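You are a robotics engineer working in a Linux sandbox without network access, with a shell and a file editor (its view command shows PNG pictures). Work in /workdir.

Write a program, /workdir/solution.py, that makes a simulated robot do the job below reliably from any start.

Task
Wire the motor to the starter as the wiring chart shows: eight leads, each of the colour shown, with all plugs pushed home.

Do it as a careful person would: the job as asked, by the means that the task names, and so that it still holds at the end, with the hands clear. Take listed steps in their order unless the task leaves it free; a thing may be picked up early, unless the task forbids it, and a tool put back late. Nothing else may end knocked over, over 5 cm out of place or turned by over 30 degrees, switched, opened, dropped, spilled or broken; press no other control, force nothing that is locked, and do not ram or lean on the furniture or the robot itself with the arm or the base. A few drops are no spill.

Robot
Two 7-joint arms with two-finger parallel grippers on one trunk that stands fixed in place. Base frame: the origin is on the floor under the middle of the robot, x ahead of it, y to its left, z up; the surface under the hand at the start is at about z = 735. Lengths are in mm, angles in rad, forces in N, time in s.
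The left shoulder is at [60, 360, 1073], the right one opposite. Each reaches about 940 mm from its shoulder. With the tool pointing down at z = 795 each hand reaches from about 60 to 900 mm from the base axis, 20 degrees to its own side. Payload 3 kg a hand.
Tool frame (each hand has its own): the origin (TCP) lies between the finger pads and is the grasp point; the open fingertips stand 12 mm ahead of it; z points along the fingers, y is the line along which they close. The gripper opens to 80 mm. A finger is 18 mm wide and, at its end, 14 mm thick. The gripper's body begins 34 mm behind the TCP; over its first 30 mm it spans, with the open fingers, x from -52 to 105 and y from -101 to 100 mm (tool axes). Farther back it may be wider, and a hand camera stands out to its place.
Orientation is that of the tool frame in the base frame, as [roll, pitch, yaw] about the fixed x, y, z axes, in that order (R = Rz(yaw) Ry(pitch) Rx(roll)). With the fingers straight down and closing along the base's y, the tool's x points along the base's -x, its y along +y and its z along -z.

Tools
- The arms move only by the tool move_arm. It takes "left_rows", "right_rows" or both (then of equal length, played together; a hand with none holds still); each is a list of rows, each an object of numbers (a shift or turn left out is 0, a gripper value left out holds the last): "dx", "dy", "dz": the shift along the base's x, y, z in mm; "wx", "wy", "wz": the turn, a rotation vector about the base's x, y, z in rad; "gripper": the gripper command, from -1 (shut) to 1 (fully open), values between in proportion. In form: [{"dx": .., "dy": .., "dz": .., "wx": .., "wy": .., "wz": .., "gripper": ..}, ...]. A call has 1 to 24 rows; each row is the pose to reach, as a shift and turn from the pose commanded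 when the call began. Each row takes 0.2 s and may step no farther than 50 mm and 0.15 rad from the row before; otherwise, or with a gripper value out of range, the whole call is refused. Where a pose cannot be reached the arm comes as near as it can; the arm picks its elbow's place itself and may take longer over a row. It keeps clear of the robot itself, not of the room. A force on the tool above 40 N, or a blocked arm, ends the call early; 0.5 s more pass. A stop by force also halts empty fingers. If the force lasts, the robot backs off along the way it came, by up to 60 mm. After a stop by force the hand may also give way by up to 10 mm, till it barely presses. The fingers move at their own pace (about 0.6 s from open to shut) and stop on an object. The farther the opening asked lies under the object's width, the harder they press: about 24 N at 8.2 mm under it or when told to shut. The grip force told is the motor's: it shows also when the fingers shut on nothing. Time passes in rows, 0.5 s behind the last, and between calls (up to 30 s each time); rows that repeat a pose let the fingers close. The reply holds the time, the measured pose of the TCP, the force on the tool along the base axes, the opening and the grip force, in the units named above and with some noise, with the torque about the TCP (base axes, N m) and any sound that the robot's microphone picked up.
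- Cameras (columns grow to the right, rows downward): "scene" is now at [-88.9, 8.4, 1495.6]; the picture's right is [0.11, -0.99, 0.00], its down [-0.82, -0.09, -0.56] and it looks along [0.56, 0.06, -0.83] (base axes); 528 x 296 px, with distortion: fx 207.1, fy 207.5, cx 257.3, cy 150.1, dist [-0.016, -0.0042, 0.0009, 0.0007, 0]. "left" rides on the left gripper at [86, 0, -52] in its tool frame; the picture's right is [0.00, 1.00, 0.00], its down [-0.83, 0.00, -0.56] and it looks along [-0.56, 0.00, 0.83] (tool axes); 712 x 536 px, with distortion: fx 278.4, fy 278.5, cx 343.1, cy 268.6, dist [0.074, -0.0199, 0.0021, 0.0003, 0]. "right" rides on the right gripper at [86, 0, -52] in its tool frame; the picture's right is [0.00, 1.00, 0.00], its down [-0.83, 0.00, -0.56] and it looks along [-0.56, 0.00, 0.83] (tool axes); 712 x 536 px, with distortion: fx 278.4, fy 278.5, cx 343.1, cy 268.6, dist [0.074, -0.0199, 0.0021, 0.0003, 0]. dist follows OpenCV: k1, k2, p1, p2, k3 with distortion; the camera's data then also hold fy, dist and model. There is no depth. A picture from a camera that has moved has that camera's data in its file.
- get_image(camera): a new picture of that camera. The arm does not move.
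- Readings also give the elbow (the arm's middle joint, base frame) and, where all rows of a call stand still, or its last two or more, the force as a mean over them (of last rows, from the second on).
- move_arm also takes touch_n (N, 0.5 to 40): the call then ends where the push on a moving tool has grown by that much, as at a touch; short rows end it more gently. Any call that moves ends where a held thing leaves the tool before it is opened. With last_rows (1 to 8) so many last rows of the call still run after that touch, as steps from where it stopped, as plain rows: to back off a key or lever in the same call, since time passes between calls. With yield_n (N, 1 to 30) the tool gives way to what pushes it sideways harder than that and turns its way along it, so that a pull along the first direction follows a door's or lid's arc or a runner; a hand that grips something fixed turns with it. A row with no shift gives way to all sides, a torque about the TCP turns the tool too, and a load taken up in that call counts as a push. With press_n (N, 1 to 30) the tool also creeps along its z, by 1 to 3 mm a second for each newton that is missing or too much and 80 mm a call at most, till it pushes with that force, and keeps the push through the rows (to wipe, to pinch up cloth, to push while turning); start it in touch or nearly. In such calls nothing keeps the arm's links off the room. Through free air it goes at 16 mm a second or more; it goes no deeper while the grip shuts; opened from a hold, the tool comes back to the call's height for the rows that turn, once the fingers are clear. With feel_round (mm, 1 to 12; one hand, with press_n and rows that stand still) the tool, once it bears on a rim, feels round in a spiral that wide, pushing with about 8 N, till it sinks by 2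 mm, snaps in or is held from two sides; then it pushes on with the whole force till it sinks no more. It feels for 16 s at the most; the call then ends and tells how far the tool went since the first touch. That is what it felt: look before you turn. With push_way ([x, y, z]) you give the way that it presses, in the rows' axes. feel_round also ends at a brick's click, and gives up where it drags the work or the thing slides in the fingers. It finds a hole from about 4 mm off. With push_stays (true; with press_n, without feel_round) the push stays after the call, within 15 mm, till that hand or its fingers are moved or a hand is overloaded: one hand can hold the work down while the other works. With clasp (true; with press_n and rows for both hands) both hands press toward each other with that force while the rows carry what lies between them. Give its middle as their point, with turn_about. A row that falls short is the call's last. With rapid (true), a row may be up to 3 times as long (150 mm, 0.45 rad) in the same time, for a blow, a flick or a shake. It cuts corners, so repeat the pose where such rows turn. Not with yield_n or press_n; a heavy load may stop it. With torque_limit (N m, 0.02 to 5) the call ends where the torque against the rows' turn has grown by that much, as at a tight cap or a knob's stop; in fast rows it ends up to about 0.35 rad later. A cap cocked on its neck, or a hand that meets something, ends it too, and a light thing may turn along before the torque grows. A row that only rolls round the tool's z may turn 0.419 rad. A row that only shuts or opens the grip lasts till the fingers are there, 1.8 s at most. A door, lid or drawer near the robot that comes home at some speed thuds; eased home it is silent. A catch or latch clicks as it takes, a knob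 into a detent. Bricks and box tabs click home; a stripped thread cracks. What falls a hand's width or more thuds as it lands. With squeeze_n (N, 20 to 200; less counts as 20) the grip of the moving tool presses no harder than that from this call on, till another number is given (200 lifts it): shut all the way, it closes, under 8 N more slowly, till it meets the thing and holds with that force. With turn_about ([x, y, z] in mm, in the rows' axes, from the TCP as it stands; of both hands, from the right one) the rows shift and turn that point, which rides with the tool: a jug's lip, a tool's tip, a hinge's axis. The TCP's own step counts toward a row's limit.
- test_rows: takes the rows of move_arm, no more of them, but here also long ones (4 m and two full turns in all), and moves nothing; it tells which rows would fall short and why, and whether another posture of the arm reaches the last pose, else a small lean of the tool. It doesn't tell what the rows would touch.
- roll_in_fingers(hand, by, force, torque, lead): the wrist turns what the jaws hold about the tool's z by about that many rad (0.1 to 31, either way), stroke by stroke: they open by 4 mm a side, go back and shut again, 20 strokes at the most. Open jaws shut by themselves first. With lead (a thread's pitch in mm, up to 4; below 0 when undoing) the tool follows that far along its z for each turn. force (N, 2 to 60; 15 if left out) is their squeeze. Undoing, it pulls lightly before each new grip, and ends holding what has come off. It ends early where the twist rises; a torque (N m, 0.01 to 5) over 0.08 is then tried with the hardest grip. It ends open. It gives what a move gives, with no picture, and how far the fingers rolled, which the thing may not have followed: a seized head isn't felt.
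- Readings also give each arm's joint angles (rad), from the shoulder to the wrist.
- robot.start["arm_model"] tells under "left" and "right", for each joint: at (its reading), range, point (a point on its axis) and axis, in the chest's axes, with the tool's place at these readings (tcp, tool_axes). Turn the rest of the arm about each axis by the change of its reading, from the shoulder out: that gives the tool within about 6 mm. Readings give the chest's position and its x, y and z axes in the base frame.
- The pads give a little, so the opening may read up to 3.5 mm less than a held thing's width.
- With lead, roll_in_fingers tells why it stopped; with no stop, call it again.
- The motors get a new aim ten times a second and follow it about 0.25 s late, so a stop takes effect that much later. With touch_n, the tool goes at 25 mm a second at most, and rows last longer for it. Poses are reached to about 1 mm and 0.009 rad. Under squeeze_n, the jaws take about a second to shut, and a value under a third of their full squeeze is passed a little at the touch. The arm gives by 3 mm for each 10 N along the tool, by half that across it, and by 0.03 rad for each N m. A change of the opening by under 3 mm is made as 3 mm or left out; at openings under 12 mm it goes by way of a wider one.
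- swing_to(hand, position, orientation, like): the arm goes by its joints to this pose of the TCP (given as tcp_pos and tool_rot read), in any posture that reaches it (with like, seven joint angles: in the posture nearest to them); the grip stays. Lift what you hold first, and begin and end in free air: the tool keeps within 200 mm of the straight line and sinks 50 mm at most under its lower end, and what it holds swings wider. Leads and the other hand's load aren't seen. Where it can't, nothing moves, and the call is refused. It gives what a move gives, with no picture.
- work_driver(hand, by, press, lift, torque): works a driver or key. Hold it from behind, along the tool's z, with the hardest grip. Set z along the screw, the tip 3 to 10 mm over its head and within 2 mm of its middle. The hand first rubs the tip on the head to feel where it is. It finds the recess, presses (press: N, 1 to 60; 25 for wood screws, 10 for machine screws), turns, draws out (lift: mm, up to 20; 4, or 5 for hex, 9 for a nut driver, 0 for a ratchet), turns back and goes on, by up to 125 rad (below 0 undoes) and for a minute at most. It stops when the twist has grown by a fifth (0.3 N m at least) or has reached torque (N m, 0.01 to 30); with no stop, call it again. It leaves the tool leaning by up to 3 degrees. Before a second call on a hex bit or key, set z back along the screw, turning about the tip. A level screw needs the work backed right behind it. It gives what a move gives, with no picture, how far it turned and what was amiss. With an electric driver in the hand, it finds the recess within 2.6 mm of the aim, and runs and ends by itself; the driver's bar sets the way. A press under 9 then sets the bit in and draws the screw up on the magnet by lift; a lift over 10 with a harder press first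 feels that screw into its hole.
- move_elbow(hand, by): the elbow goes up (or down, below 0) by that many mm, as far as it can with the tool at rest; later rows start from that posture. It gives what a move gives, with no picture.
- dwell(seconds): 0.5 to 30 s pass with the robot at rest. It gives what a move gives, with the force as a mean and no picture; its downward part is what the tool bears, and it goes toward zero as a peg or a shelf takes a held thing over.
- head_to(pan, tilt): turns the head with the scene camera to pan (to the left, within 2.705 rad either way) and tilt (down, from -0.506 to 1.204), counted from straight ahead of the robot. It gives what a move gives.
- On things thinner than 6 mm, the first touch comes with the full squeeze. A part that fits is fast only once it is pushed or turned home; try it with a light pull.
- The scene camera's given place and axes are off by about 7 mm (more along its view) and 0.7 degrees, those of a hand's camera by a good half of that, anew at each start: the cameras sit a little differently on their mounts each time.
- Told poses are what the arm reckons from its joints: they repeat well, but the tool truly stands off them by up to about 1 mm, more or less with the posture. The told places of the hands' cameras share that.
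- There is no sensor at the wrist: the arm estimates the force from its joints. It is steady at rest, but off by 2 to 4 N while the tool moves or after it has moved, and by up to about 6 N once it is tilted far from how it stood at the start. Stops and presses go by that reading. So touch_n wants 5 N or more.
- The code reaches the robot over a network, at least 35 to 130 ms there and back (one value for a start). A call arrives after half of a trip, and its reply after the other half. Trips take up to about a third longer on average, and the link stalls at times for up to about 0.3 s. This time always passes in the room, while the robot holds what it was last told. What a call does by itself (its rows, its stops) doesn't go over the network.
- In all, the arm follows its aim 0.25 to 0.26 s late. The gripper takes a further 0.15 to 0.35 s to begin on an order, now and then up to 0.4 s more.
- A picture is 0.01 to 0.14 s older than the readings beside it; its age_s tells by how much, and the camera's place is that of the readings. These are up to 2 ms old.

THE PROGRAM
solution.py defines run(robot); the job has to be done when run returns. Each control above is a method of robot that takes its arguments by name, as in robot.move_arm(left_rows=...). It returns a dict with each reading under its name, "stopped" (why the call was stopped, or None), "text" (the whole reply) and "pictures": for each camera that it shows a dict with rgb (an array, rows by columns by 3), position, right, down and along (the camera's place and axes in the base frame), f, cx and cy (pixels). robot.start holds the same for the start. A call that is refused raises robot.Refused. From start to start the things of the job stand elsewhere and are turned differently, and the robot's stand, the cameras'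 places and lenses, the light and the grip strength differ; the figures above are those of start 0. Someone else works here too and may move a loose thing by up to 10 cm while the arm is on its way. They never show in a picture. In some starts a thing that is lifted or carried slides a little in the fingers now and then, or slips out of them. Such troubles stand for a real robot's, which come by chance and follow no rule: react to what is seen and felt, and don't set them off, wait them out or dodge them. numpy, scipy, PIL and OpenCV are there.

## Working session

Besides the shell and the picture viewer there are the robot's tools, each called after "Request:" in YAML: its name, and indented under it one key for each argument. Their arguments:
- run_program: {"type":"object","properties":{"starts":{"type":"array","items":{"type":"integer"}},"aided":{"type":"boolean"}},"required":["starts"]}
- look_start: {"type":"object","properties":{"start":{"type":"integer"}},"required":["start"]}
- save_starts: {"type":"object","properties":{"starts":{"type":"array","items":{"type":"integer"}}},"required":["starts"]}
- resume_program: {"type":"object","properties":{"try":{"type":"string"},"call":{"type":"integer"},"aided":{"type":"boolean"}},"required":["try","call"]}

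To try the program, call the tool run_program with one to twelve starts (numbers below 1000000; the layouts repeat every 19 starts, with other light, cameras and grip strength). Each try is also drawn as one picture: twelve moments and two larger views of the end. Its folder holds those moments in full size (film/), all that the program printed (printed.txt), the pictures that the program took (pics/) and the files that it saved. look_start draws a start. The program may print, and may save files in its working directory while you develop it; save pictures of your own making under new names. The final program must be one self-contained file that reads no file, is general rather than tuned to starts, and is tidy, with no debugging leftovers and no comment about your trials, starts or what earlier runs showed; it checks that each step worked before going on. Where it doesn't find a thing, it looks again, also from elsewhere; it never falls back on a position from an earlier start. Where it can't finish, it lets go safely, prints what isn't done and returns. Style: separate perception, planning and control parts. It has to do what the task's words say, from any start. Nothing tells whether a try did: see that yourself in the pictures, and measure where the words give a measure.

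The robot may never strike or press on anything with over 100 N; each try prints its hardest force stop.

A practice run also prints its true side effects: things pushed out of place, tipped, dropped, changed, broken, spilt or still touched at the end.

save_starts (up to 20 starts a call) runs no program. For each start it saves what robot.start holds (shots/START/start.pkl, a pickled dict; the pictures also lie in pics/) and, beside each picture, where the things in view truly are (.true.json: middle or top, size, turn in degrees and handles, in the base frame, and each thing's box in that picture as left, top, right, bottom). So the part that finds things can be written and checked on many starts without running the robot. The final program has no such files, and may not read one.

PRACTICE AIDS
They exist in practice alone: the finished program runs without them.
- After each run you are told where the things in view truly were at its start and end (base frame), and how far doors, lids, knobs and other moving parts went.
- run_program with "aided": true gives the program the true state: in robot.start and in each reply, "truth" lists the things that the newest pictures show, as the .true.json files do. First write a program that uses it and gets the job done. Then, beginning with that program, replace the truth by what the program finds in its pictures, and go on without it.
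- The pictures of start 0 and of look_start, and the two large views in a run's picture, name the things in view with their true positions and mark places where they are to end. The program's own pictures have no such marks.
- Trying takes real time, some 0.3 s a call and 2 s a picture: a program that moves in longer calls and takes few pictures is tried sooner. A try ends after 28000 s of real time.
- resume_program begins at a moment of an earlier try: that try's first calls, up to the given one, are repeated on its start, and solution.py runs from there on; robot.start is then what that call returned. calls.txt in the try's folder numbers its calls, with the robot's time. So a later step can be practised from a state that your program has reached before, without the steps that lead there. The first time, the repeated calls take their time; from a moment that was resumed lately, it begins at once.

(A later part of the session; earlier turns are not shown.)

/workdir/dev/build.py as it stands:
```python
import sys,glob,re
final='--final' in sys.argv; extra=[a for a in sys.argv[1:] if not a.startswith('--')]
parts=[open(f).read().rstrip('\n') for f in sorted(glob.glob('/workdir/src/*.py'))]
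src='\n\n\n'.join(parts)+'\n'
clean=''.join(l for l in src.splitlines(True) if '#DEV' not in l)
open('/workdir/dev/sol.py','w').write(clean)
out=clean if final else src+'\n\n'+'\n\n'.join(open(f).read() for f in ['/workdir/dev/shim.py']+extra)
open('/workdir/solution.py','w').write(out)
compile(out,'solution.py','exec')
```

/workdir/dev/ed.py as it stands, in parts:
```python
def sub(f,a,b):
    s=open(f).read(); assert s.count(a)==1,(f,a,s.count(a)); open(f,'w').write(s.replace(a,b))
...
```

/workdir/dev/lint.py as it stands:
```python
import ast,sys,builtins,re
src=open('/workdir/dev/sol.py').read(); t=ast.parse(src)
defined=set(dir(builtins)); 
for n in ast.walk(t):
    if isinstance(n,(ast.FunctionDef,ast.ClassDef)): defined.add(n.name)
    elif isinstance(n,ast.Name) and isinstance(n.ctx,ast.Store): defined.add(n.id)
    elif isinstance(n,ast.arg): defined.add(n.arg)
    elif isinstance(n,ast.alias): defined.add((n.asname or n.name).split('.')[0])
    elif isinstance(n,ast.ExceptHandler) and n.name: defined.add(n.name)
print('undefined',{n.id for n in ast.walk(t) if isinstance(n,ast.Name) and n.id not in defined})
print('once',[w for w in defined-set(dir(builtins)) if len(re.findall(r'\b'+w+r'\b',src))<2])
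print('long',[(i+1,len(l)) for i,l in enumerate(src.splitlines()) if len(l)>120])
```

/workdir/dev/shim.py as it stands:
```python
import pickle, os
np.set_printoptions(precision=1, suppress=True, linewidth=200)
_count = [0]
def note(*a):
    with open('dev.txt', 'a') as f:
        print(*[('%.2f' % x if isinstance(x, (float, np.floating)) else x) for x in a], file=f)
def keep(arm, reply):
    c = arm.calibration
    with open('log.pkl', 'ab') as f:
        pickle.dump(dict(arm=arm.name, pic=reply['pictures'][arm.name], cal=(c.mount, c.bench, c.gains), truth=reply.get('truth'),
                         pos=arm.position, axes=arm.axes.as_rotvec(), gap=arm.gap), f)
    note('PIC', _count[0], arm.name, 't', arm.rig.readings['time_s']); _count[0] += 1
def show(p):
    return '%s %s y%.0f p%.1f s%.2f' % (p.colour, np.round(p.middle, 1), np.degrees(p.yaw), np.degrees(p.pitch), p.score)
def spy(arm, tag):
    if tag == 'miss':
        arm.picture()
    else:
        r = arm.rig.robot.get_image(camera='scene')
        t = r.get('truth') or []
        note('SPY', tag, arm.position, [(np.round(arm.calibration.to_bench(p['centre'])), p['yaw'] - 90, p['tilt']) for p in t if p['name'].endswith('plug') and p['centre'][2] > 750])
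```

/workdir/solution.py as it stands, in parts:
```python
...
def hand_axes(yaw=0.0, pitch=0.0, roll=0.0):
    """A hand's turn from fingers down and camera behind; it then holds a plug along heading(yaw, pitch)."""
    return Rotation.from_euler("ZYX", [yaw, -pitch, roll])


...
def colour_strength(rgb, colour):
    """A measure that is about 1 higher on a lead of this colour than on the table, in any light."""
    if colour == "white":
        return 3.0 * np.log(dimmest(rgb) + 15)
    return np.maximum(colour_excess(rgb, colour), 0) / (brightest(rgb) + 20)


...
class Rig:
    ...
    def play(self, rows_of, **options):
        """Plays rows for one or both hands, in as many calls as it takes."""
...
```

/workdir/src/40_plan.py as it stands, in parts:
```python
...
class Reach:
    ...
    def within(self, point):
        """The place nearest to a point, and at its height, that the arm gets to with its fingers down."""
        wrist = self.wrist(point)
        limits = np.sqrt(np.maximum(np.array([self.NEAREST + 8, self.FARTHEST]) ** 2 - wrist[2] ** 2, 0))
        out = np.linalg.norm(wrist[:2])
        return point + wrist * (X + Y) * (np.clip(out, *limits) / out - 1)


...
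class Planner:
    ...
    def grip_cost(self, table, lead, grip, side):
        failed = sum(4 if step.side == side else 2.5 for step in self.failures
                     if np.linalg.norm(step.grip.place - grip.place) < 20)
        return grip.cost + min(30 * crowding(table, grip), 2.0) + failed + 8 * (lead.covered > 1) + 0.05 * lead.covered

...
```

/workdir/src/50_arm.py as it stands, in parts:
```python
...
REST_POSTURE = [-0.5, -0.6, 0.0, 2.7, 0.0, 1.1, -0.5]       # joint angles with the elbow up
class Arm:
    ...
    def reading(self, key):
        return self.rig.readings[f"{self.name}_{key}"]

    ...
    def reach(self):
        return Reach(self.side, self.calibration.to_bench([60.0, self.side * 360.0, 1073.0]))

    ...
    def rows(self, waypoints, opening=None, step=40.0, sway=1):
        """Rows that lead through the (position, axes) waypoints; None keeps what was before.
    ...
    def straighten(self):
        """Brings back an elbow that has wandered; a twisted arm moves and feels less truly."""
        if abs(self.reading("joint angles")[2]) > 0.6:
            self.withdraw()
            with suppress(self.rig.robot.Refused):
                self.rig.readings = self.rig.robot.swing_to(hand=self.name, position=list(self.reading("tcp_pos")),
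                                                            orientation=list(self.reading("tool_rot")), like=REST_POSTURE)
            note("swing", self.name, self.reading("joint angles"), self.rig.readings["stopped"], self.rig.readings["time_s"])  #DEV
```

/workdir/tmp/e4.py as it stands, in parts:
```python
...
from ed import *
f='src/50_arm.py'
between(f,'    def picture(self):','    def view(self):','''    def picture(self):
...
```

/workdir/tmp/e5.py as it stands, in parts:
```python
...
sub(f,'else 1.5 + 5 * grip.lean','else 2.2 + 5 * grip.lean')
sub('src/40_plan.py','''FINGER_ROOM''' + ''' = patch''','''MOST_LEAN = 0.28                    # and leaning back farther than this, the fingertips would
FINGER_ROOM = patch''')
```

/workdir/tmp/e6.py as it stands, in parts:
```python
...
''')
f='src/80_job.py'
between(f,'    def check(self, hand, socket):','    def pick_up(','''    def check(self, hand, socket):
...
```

View /workdir/tmp/s0.png

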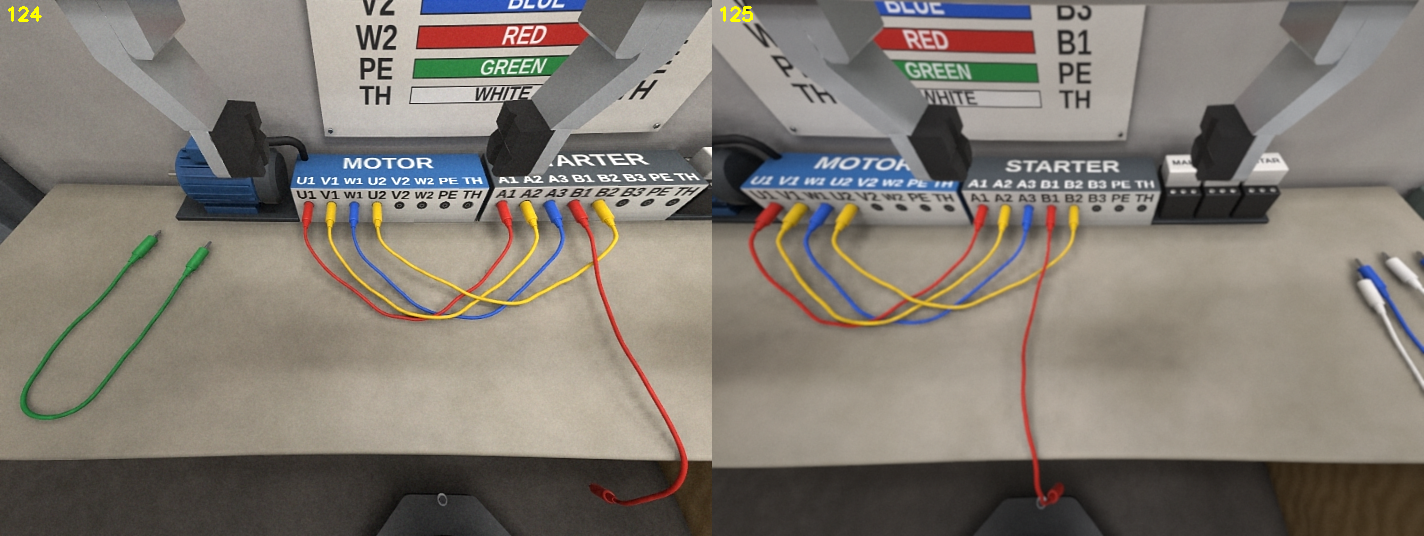

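```bash
cd /workdir && cat src/20_leads.py; python3 dev/lint.py
```

```text
# ----------------------------------------------------------------------------- perception: leads

@dataclass(eq=False)
class Plug:
    colour: str
    middle: np.ndarray
    yaw: float
    pitch: float = 0.0
    score: float = 1.0
    socket: int = None

    def at(self, along):
        return self.middle + along * heading(self.yaw, self.pitch)

    def moved(self, turn, shift):
        """The same plug after a turn about the origin and a shift."""
        x, y, z = turn.apply(heading(self.yaw, self.pitch))
        return Plug(self.colour, turn.apply(self.middle) + shift, np.arctan2(y, x), np.arcsin(z), self.score)


@dataclass(eq=False)
class Lead:
    """A cable's course on the table with its loose plugs; covered is the length under other leads."""
    colour: str
    plugs: list
    course: np.ndarray
    covered: float


class TableMap:
    """The strength of each lead colour over a part of the table, as seen from above."""
    STEP = 1.5

    def __init__(self, views, panel, x_range, y_range):
        self.corner = np.array([x_range[1], y_range[1], 5.0])
        self.grid = plane_grid(self.corner, -Y, -X, (y_range[1] - y_range[0], x_range[1] - x_range[0]), self.STEP)
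        self.open = panel.distance(self.grid) > 6
        strengths, distances = zip(*map(self.measure, views))
        nearest = np.argmin(distances, axis=0)
        self.seen = np.isfinite(np.min(distances, axis=0))
        self.strength = {c: np.choose(nearest, [s[c] for s in strengths]) for c in COLOURS}
        self.anywhere = {c: np.max([s[c] for s in strengths], axis=0) for c in COLOURS}
        self.taken = np.max(list(self.strength.values()), axis=0)

    def measure(self, view):
        """Each colour's strength against its surroundings, and how far from the camera it was seen."""
        seen = view.shows_past_fingers(self.grid) & self.open
        rgb = view.sample("rgb", view.project(self.grid))
        ground = cv2.medianBlur(np.clip(rgb, 0, 255).astype(np.uint8), 35).astype(np.float32)
        strength = {}
        for colour in COLOURS:
            behind = cv2.dilate(ground, np.ones((15, 15))) if colour == "white" else ground
            excess = np.maximum(colour_excess(rgb, colour) - colour_excess(behind, colour), 0)
            share = np.minimum(1.4 * excess / (cv2.dilate(excess, np.ones((5, 5))) + 1), 1)
            strength[colour] = np.clip(colour_strength(rgb, colour) - colour_strength(behind, colour), 0, 1) * share * seen
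        strength["white"] *= np.clip(2 - 5.7 * (brightest(rgb) - dimmest(rgb)) / (brightest(rgb) + 20), 0, 1)
        return strength, np.where(seen, np.linalg.norm(self.grid - view.origin, axis=2), np.inf)

    def sample(self, layer, points, outside=0.0):
        cells = (self.corner[:2] - np.asarray(points)[..., :2]) / self.STEP
        return interpolate(layer, cells[..., ::-1], borderValue=outside)


@dataclass
class TableTop:
    """Where the table's front, left and right edges are."""
    front: float
    left: float
    right: float

    def bears(self, points, margin=0.0):
        x, y = points[..., 0], points[..., 1]
        return (x > self.front + margin) & (y < self.left - margin) & (y > self.right + margin)


def find_table_top(views):
    """Finds the edges as the first sharp drop in brightness on the way out from the sockets."""
    def edge(start, outward, sideways, length):
        grid = plane_grid(start, outward, sideways, (length, 150), 2.0)
        view = min(views, key=lambda v: np.linalg.norm(v.origin - grid.mean(axis=(0, 1))))
        profile = np.median(np.log(view.sample("grey", view.project(grid)) + 10), axis=0)
        profile = ndimage.median_filter(profile, 21, mode="nearest")
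        drop = profile[:-4] - profile[4:]
        return start + outward * 2.0 * (np.argmax(drop > 0.5 * drop.max()) + 3)

    return TableTop(np.median([edge(np.array([-150.0, y, 0]), -X, Y, 230)[0] for y in (-500, -220, 70, 350)]),
                    edge(np.array([-200.0, 420, 0]), Y, X, 300)[1], edge(np.array([-200.0, -420, 0]), -Y, X, 300)[1])


def patch(alongs, acrosses):
    """Points (along, across) on both sides of a plug's axis."""
    return np.array([(a, side * c) for a in alongs for c in acrosses for side in (1, -1)], np.float32)


def laid_out(points, middles, yaw):
    """Where points given as (along, across) lie for plugs with these middles."""
    return np.asarray(middles)[..., None, :2] + points @ np.array([heading(yaw)[:2], heading(yaw + np.pi / 2)[:2]])


PLUG_PATTERN = ((1.0, patch(range(-11, 12, 4), (1.5, 4))),       # the body
                (0.3, patch((-16, -21, -27, -34), (0.7,))),      # boot and cable
                (-0.5, patch(range(-10, 14, 6), (9.5,))),        # free room beside the body,
                (-0.3, patch((19, 24), (1.5, 4.5))),             # ahead of it
                (-0.3, patch((-22, -28, -34), (6,))))            # and beside the boot


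def find_plugs(table, top, colour, most):
    """The best matches, at most so many, for a loose plug of this colour."""
    strength = table.strength[colour]
    bulk = cv2.blur(strength, (7, 7)).ravel()
    likely = np.flatnonzero((bulk > 0.42) & top.bears(table.grid, -5).ravel())
    places = table.grid.reshape(-1, 3)[likely[np.argsort(-bulk[likely])[:2000]]]
    if not len(places):
        return []
    yaws = np.radians(np.arange(-180, 180, 7.5))
    scores = np.array([sum(weight * table.sample(strength, laid_out(points, places, yaw)).mean(axis=1)
                           for weight, points in PLUG_PATTERN) for yaw in yaws])
    best, turn = scores.max(axis=0), scores.argmax(axis=0)
    plugs = []
    while len(plugs) < most and best.max() > 0.6:
        k = best.argmax()
        plugs.append(Plug(colour, np.append(places[k, :2], PLUG_RADIUS), yaws[turn[k]], score=best[k]))
        for along in (-22, -11, 0, 11):
            best[np.linalg.norm(places - plugs[-1].at(along), axis=1) < 9] = 0
    return plugs


PLUG_OUTLINE = np.array(                                          # along, radius, angle from the side
    [(s, PLUG_RADIUS, a) for s in np.linspace(-11, 11, 7) for a in (0, 180)]
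    + [(s, r, a) for s, r in ((-18.6, 4.0), (-21, 3.6), (-23.4, 3.2)) for a in (0, 180)]
    + [(BODY_FRONT, PLUG_RADIUS, a) for a in range(30, 151, 15)]
    + [(BODY_REAR, PLUG_RADIUS, a) for a in (-20, -32, -44, -136, -148, -160)])
PLUG_RIM = np.array([(BODY_REAR + 0.3, PLUG_RADIUS, a) for a in range(40, 141, 10)])
OUTLINE_BIAS = {"yellow": -0.35, "white": 0.85}                   # how much farther out a seated plug looks


def edge_contrast(view, layer, outline, poses, margin):
    """How well the outlines of plugs at poses (x, y, z, yaw, pitch), seen from behind, lie on edges."""
    axes = heading(poses[:, 3], poses[:, 4]).T
    sides = unit(np.cross(axes, view.origin - poses[:, :3]))
    along, radius, angle = outline.T[:, :, None]
    outward = np.cos(np.radians(angle)) * sides[:, None] + np.sin(np.radians(angle)) * np.cross(sides, axes)[:, None]
    middles = poses[:, None, :3] + along * axes[:, None]
    inner, outer = (view.sample(layer, view.project(middles + (radius + k) * outward)) for k in (-margin, margin))
    return np.tanh((inner - outer) / 0.6).mean(axis=1)


def fit_plug(views, guess, spread, rim_weight=0.0):
    """Refines a plug's pose on its outline; spread (x, y, z, yaw, pitch) tells how far it may be off."""
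    generator = np.random.default_rng(0)
    prior = np.append(guess.middle, [guess.yaw, guess.pitch])
    elite = prior + spread * generator.standard_normal((400, 5))
    for margin in (2.0, 1.6, 1.2, 0.9, 0.7, 0.6, 0.6, 0.6, 0.6):
        deviations = elite - elite.mean(axis=0)
        poses = elite.mean(axis=0) + 1.3 * generator.standard_normal((500, len(elite))) @ deviations / len(elite) ** 0.5
        contrast = np.mean([edge_contrast(view, guess.colour, PLUG_OUTLINE, poses, margin) for view in views], axis=0)
        if rim_weight:
            contrast += rim_weight * edge_contrast(views[0], "light", PLUG_RIM, poses, margin)
        elite = poses[np.argsort(0.01 * np.sum(((poses - prior) / spread) ** 2, axis=1) - contrast)[:40]]
    pose = elite.mean(axis=0)
    return Plug(guess.colour, pose[:3], pose[3], pose[4], score=contrast.max())


def fit_held_plug(view, earlier, guess):
    """A held plug's pose, seen before two backgrounds; it sits as gripped unless it has clearly slid or tipped."""
    for layer in (guess.colour, "light"):
        view.dim_to(earlier, layer)
    slid = max((fit_plug([view], replace(guess, pitch=guess.pitch + tip), np.array([3, 2, 2, 0.015, 0.08]), 0.3)
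                for tip in (-0.1, 0.0, 0.1)), key=lambda plug: plug.score)
    if abs(slid.pitch - guess.pitch) > 0.045 or np.ptp(view.project([guess.middle, slid.middle])[:, 1]) > 4:
        return slid
    return fit_plug([view], guess, np.array([1, 2, 0.7, 0.015, 0.02]), 0.3)


def fit_lying_plug(views, guess):
    """A loose plug's pose; it counts as lying flat unless the pictures clearly show otherwise."""
    raised = fit_plug(views, guess, np.array([4, 3, 2.5, 0.1, 0.1]))
    if raised.middle[2] > PLUG_RADIUS + 1.6 or abs(raised.pitch) > 0.05:
        return raised
    flat = Plug(guess.colour, np.append(raised.middle[:2], PLUG_RADIUS), raised.yaw)
    return fit_plug(views, flat, np.array([2, 2, 1e-3, 0.05, 1e-4]))


def fit_seated_plug(view, colour, box, socket):
    """The plug in a socket and how far it stands out from home, or None if none is seen there."""
    home = Plug(colour, box.place(SOCKETS[socket] - BODY_FRONT * X), box.yaw)
    plug = fit_plug([view], replace(home, middle=home.at(-2)), np.array([4, 0.5, 0.3, 0.015, 0.015]))
    out = (home.middle - plug.middle) @ heading(box.yaw) - OUTLINE_BIAS.get(colour, 0.0)
    note("seated", socket, show(plug), "out", out)  #DEV
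    return (plug, out) if plug.score > (0.65 if colour == "white" else 0.45) else None


def trace_cable(table, plug):
    """Follows the cable from a plug's boot over its length, by a beam search that shuns sharp bends."""
    step, width = 4.0, 250
    own = np.maximum(table.strength[plug.colour], 0.75 * table.anywhere[plug.colour])
    reward = np.where(table.seen, np.maximum(own, 0.3 * table.taken), 0.3).astype(np.float32)
    bends = np.radians([0, 4, -4, 9, -9, 16, -16, 26, -26])
    yaws, scores = plug.yaw + np.pi + np.radians([-8.0, 0, 8]), np.zeros(3)
    courses = np.tile(plug.at(BOOT_END)[:2], (3, 1, 1))
    for _ in range(int((CABLE_LENGTH - 10) / step)):
        turned = (yaws[:, None] + bends).ravel()
        points = np.repeat(courses[:, -1], len(bends), axis=0) + step * np.stack([np.cos(turned), np.sin(turned)], 1)
        totals = (scores[:, None] - 3.0 * bends ** 2).ravel() + table.sample(reward, points, outside=0.3)
        order = np.argsort(-totals)
        cells = np.round(np.column_stack([points / 1.5, turned / 0.12])[order]) @ [1e7, 1e3, 1]
        kept = order[np.sort(np.unique(cells, return_index=True)[1])[:width]]
        courses = np.concatenate([courses[kept // len(bends)], points[kept, None]], axis=1)
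        yaws, scores = turned[kept], totals[kept]
    return courses[0]


def covered_length(table, colour, course):
    """How much of a cable lies under leads of other colours."""
    parts = np.linspace(0, 1, 4, endpoint=False)[:, None]
    steps = np.diff(course, axis=0)
    points = (course[:-1, None] + parts * steps[:, None]).reshape(-1, 2)
    normals = np.repeat(unit(steps) @ [[0, 1], [-1, 0]], len(parts), axis=0)
    own = np.max([table.sample(table.strength[colour], points + k * normals) for k in (-1.5, 0, 1.5)], axis=0)
    others = np.max([table.sample(table.strength[c], points) for c in COLOURS if c != colour], axis=0)
    return float(np.sum((others > own + 0.2) & (own < 0.4)))


def find_leads(table, top, colour, loose, outlets):
    """The loose and half-wired leads of a colour, given how many plugs are loose and where the others are."""
    def seated(plug):
        return any(plug.middle[0] > x - 60 and abs(plug.middle[1] - y) < 25 for x, y, _ in outlets)

    plugs = [plug for plug in find_plugs(table, top, colour, loose + len(outlets)) if not seated(plug)][:loose]
    courses = {plug: trace_cable(table, plug) for plug in plugs}

    def miss(a, b):
        tail = np.array([b.at(along)[:2] for along in np.arange(-70, 0, 4.0)])
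        return np.linalg.norm(tail - courses[a][-1], axis=1).min()

    groups = []
    for a, b in sorted(permutations(plugs, 2), key=lambda pair: miss(*pair) + 0.2 * miss(*pair[::-1])):
        if miss(a, b) < 25 and a in plugs and b in plugs:
            groups.append([a, b])
            plugs = [plug for plug in plugs if plug not in (a, b)]
    return [Lead(colour, group, courses[group[0]], covered_length(table, colour, courses[group[0]]))
            for group in groups + [[plug] for plug in plugs]]
undefined set()
once []
long [(422, 123), (862, 121), (903, 121), (1050, 122), (1369, 121)]
```

```bash
cd /workdir && python3 dev/build.py --final && awk 'length>120{print FILENAME": "FNR": "$0}' solution.py; wc -l solution.py
```

```text
solution.py: 422:             strength[colour] = np.clip(colour_strength(rgb, colour) - colour_strength(behind, colour), 0, 1) * share * seen
solution.py: 862:                     yield self.grip_cost(table, lead, grip, reach.side) + 3 * max(0.0, 1 - plug.score), plug, grip, reach
solution.py: 903:                 overlap = sum((1 + 3 * (other.colour == lead.colour)) * np.mean(np.abs(other.course[:, 1] - middle) < 65)
solution.py: 1050:                                                             orientation=list(self.reading("tool_rot")), like=REST_POSTURE)
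solution.py: 1369:             poses = {hand: hand.reach.within(np.array([-190.0, hand.side * y + shift, 245.0])) for hand in self.rig.arms}
1498 solution.py
```

```bash
cd /workdir && python3 - <<'E'
import sys; sys.path.insert(0,'dev')
from ed import sub
sub('src/20_leads.py','''            strength[colour] = np.clip(colour_strength(rgb, colour) - colour_strength(behind, colour), 0, 1) * share * seen
''','''            contrast = colour_strength(rgb, colour) - colour_strength(behind, colour)
            strength[colour] = np.clip(contrast, 0, 1) * share * seen
''')
f='src/40_plan.py'
sub(f,'''                    yield self.grip_cost(table, lead, grip, reach.side) + 3 * max(0.0, 1 - plug.score), plug, grip, reach
''','''                    doubt = 3 * max(0.0, 1 - plug.score)
                    yield self.grip_cost(table, lead, grip, reach.side) + doubt, plug, grip, reach
''')
sub(f,'''                overlap = sum((1 + 3 * (other.colour == lead.colour)) * np.mean(np.abs(other.course[:, 1] - middle) < 65)
                              for other in others)
''','''                overlap = sum(np.mean(np.abs(other.course[:, 1] - middle) < 65)
                              * (4 if other.colour == lead.colour else 1) for other in others)
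''')
sub('src/50_arm.py','''                self.rig.readings = self.rig.robot.swing_to(hand=self.name, position=list(self.reading("tcp_pos")),
                                                            orientation=list(self.reading("tool_rot")), like=REST_POSTURE)
''','''                self.rig.readings = self.rig.robot.swing_to(
                    hand=self.name, position=list(self.reading("tcp_pos")), orientation=list(self.reading("tool_rot")),
                    like=REST_POSTURE)
''')
sub('src/80_job.py','''            poses = {hand: hand.reach.within(np.array([-190.0, hand.side * y + shift, 245.0])) for hand in self.rig.arms}
            self.rig.play({hand.name: hand.rows([(pose, hand_axes())], opening=80) for hand, pose in poses.items()})
''','''            places = {hand: hand.reach.within(np.array([-190.0, hand.side * y + shift, 245])) for hand in self.rig.arms}
            self.rig.play({hand.name: hand.rows([(place, hand_axes())], opening=80) for hand, place in places.items()})
''')
E
python3 dev/build.py --final && awk 'length>120{print FILENAME": "FNR": "$0}' solution.py; python3 dev/lint.py; python3 dev/build.py
```

```text
undefined set()
once []
long []
```

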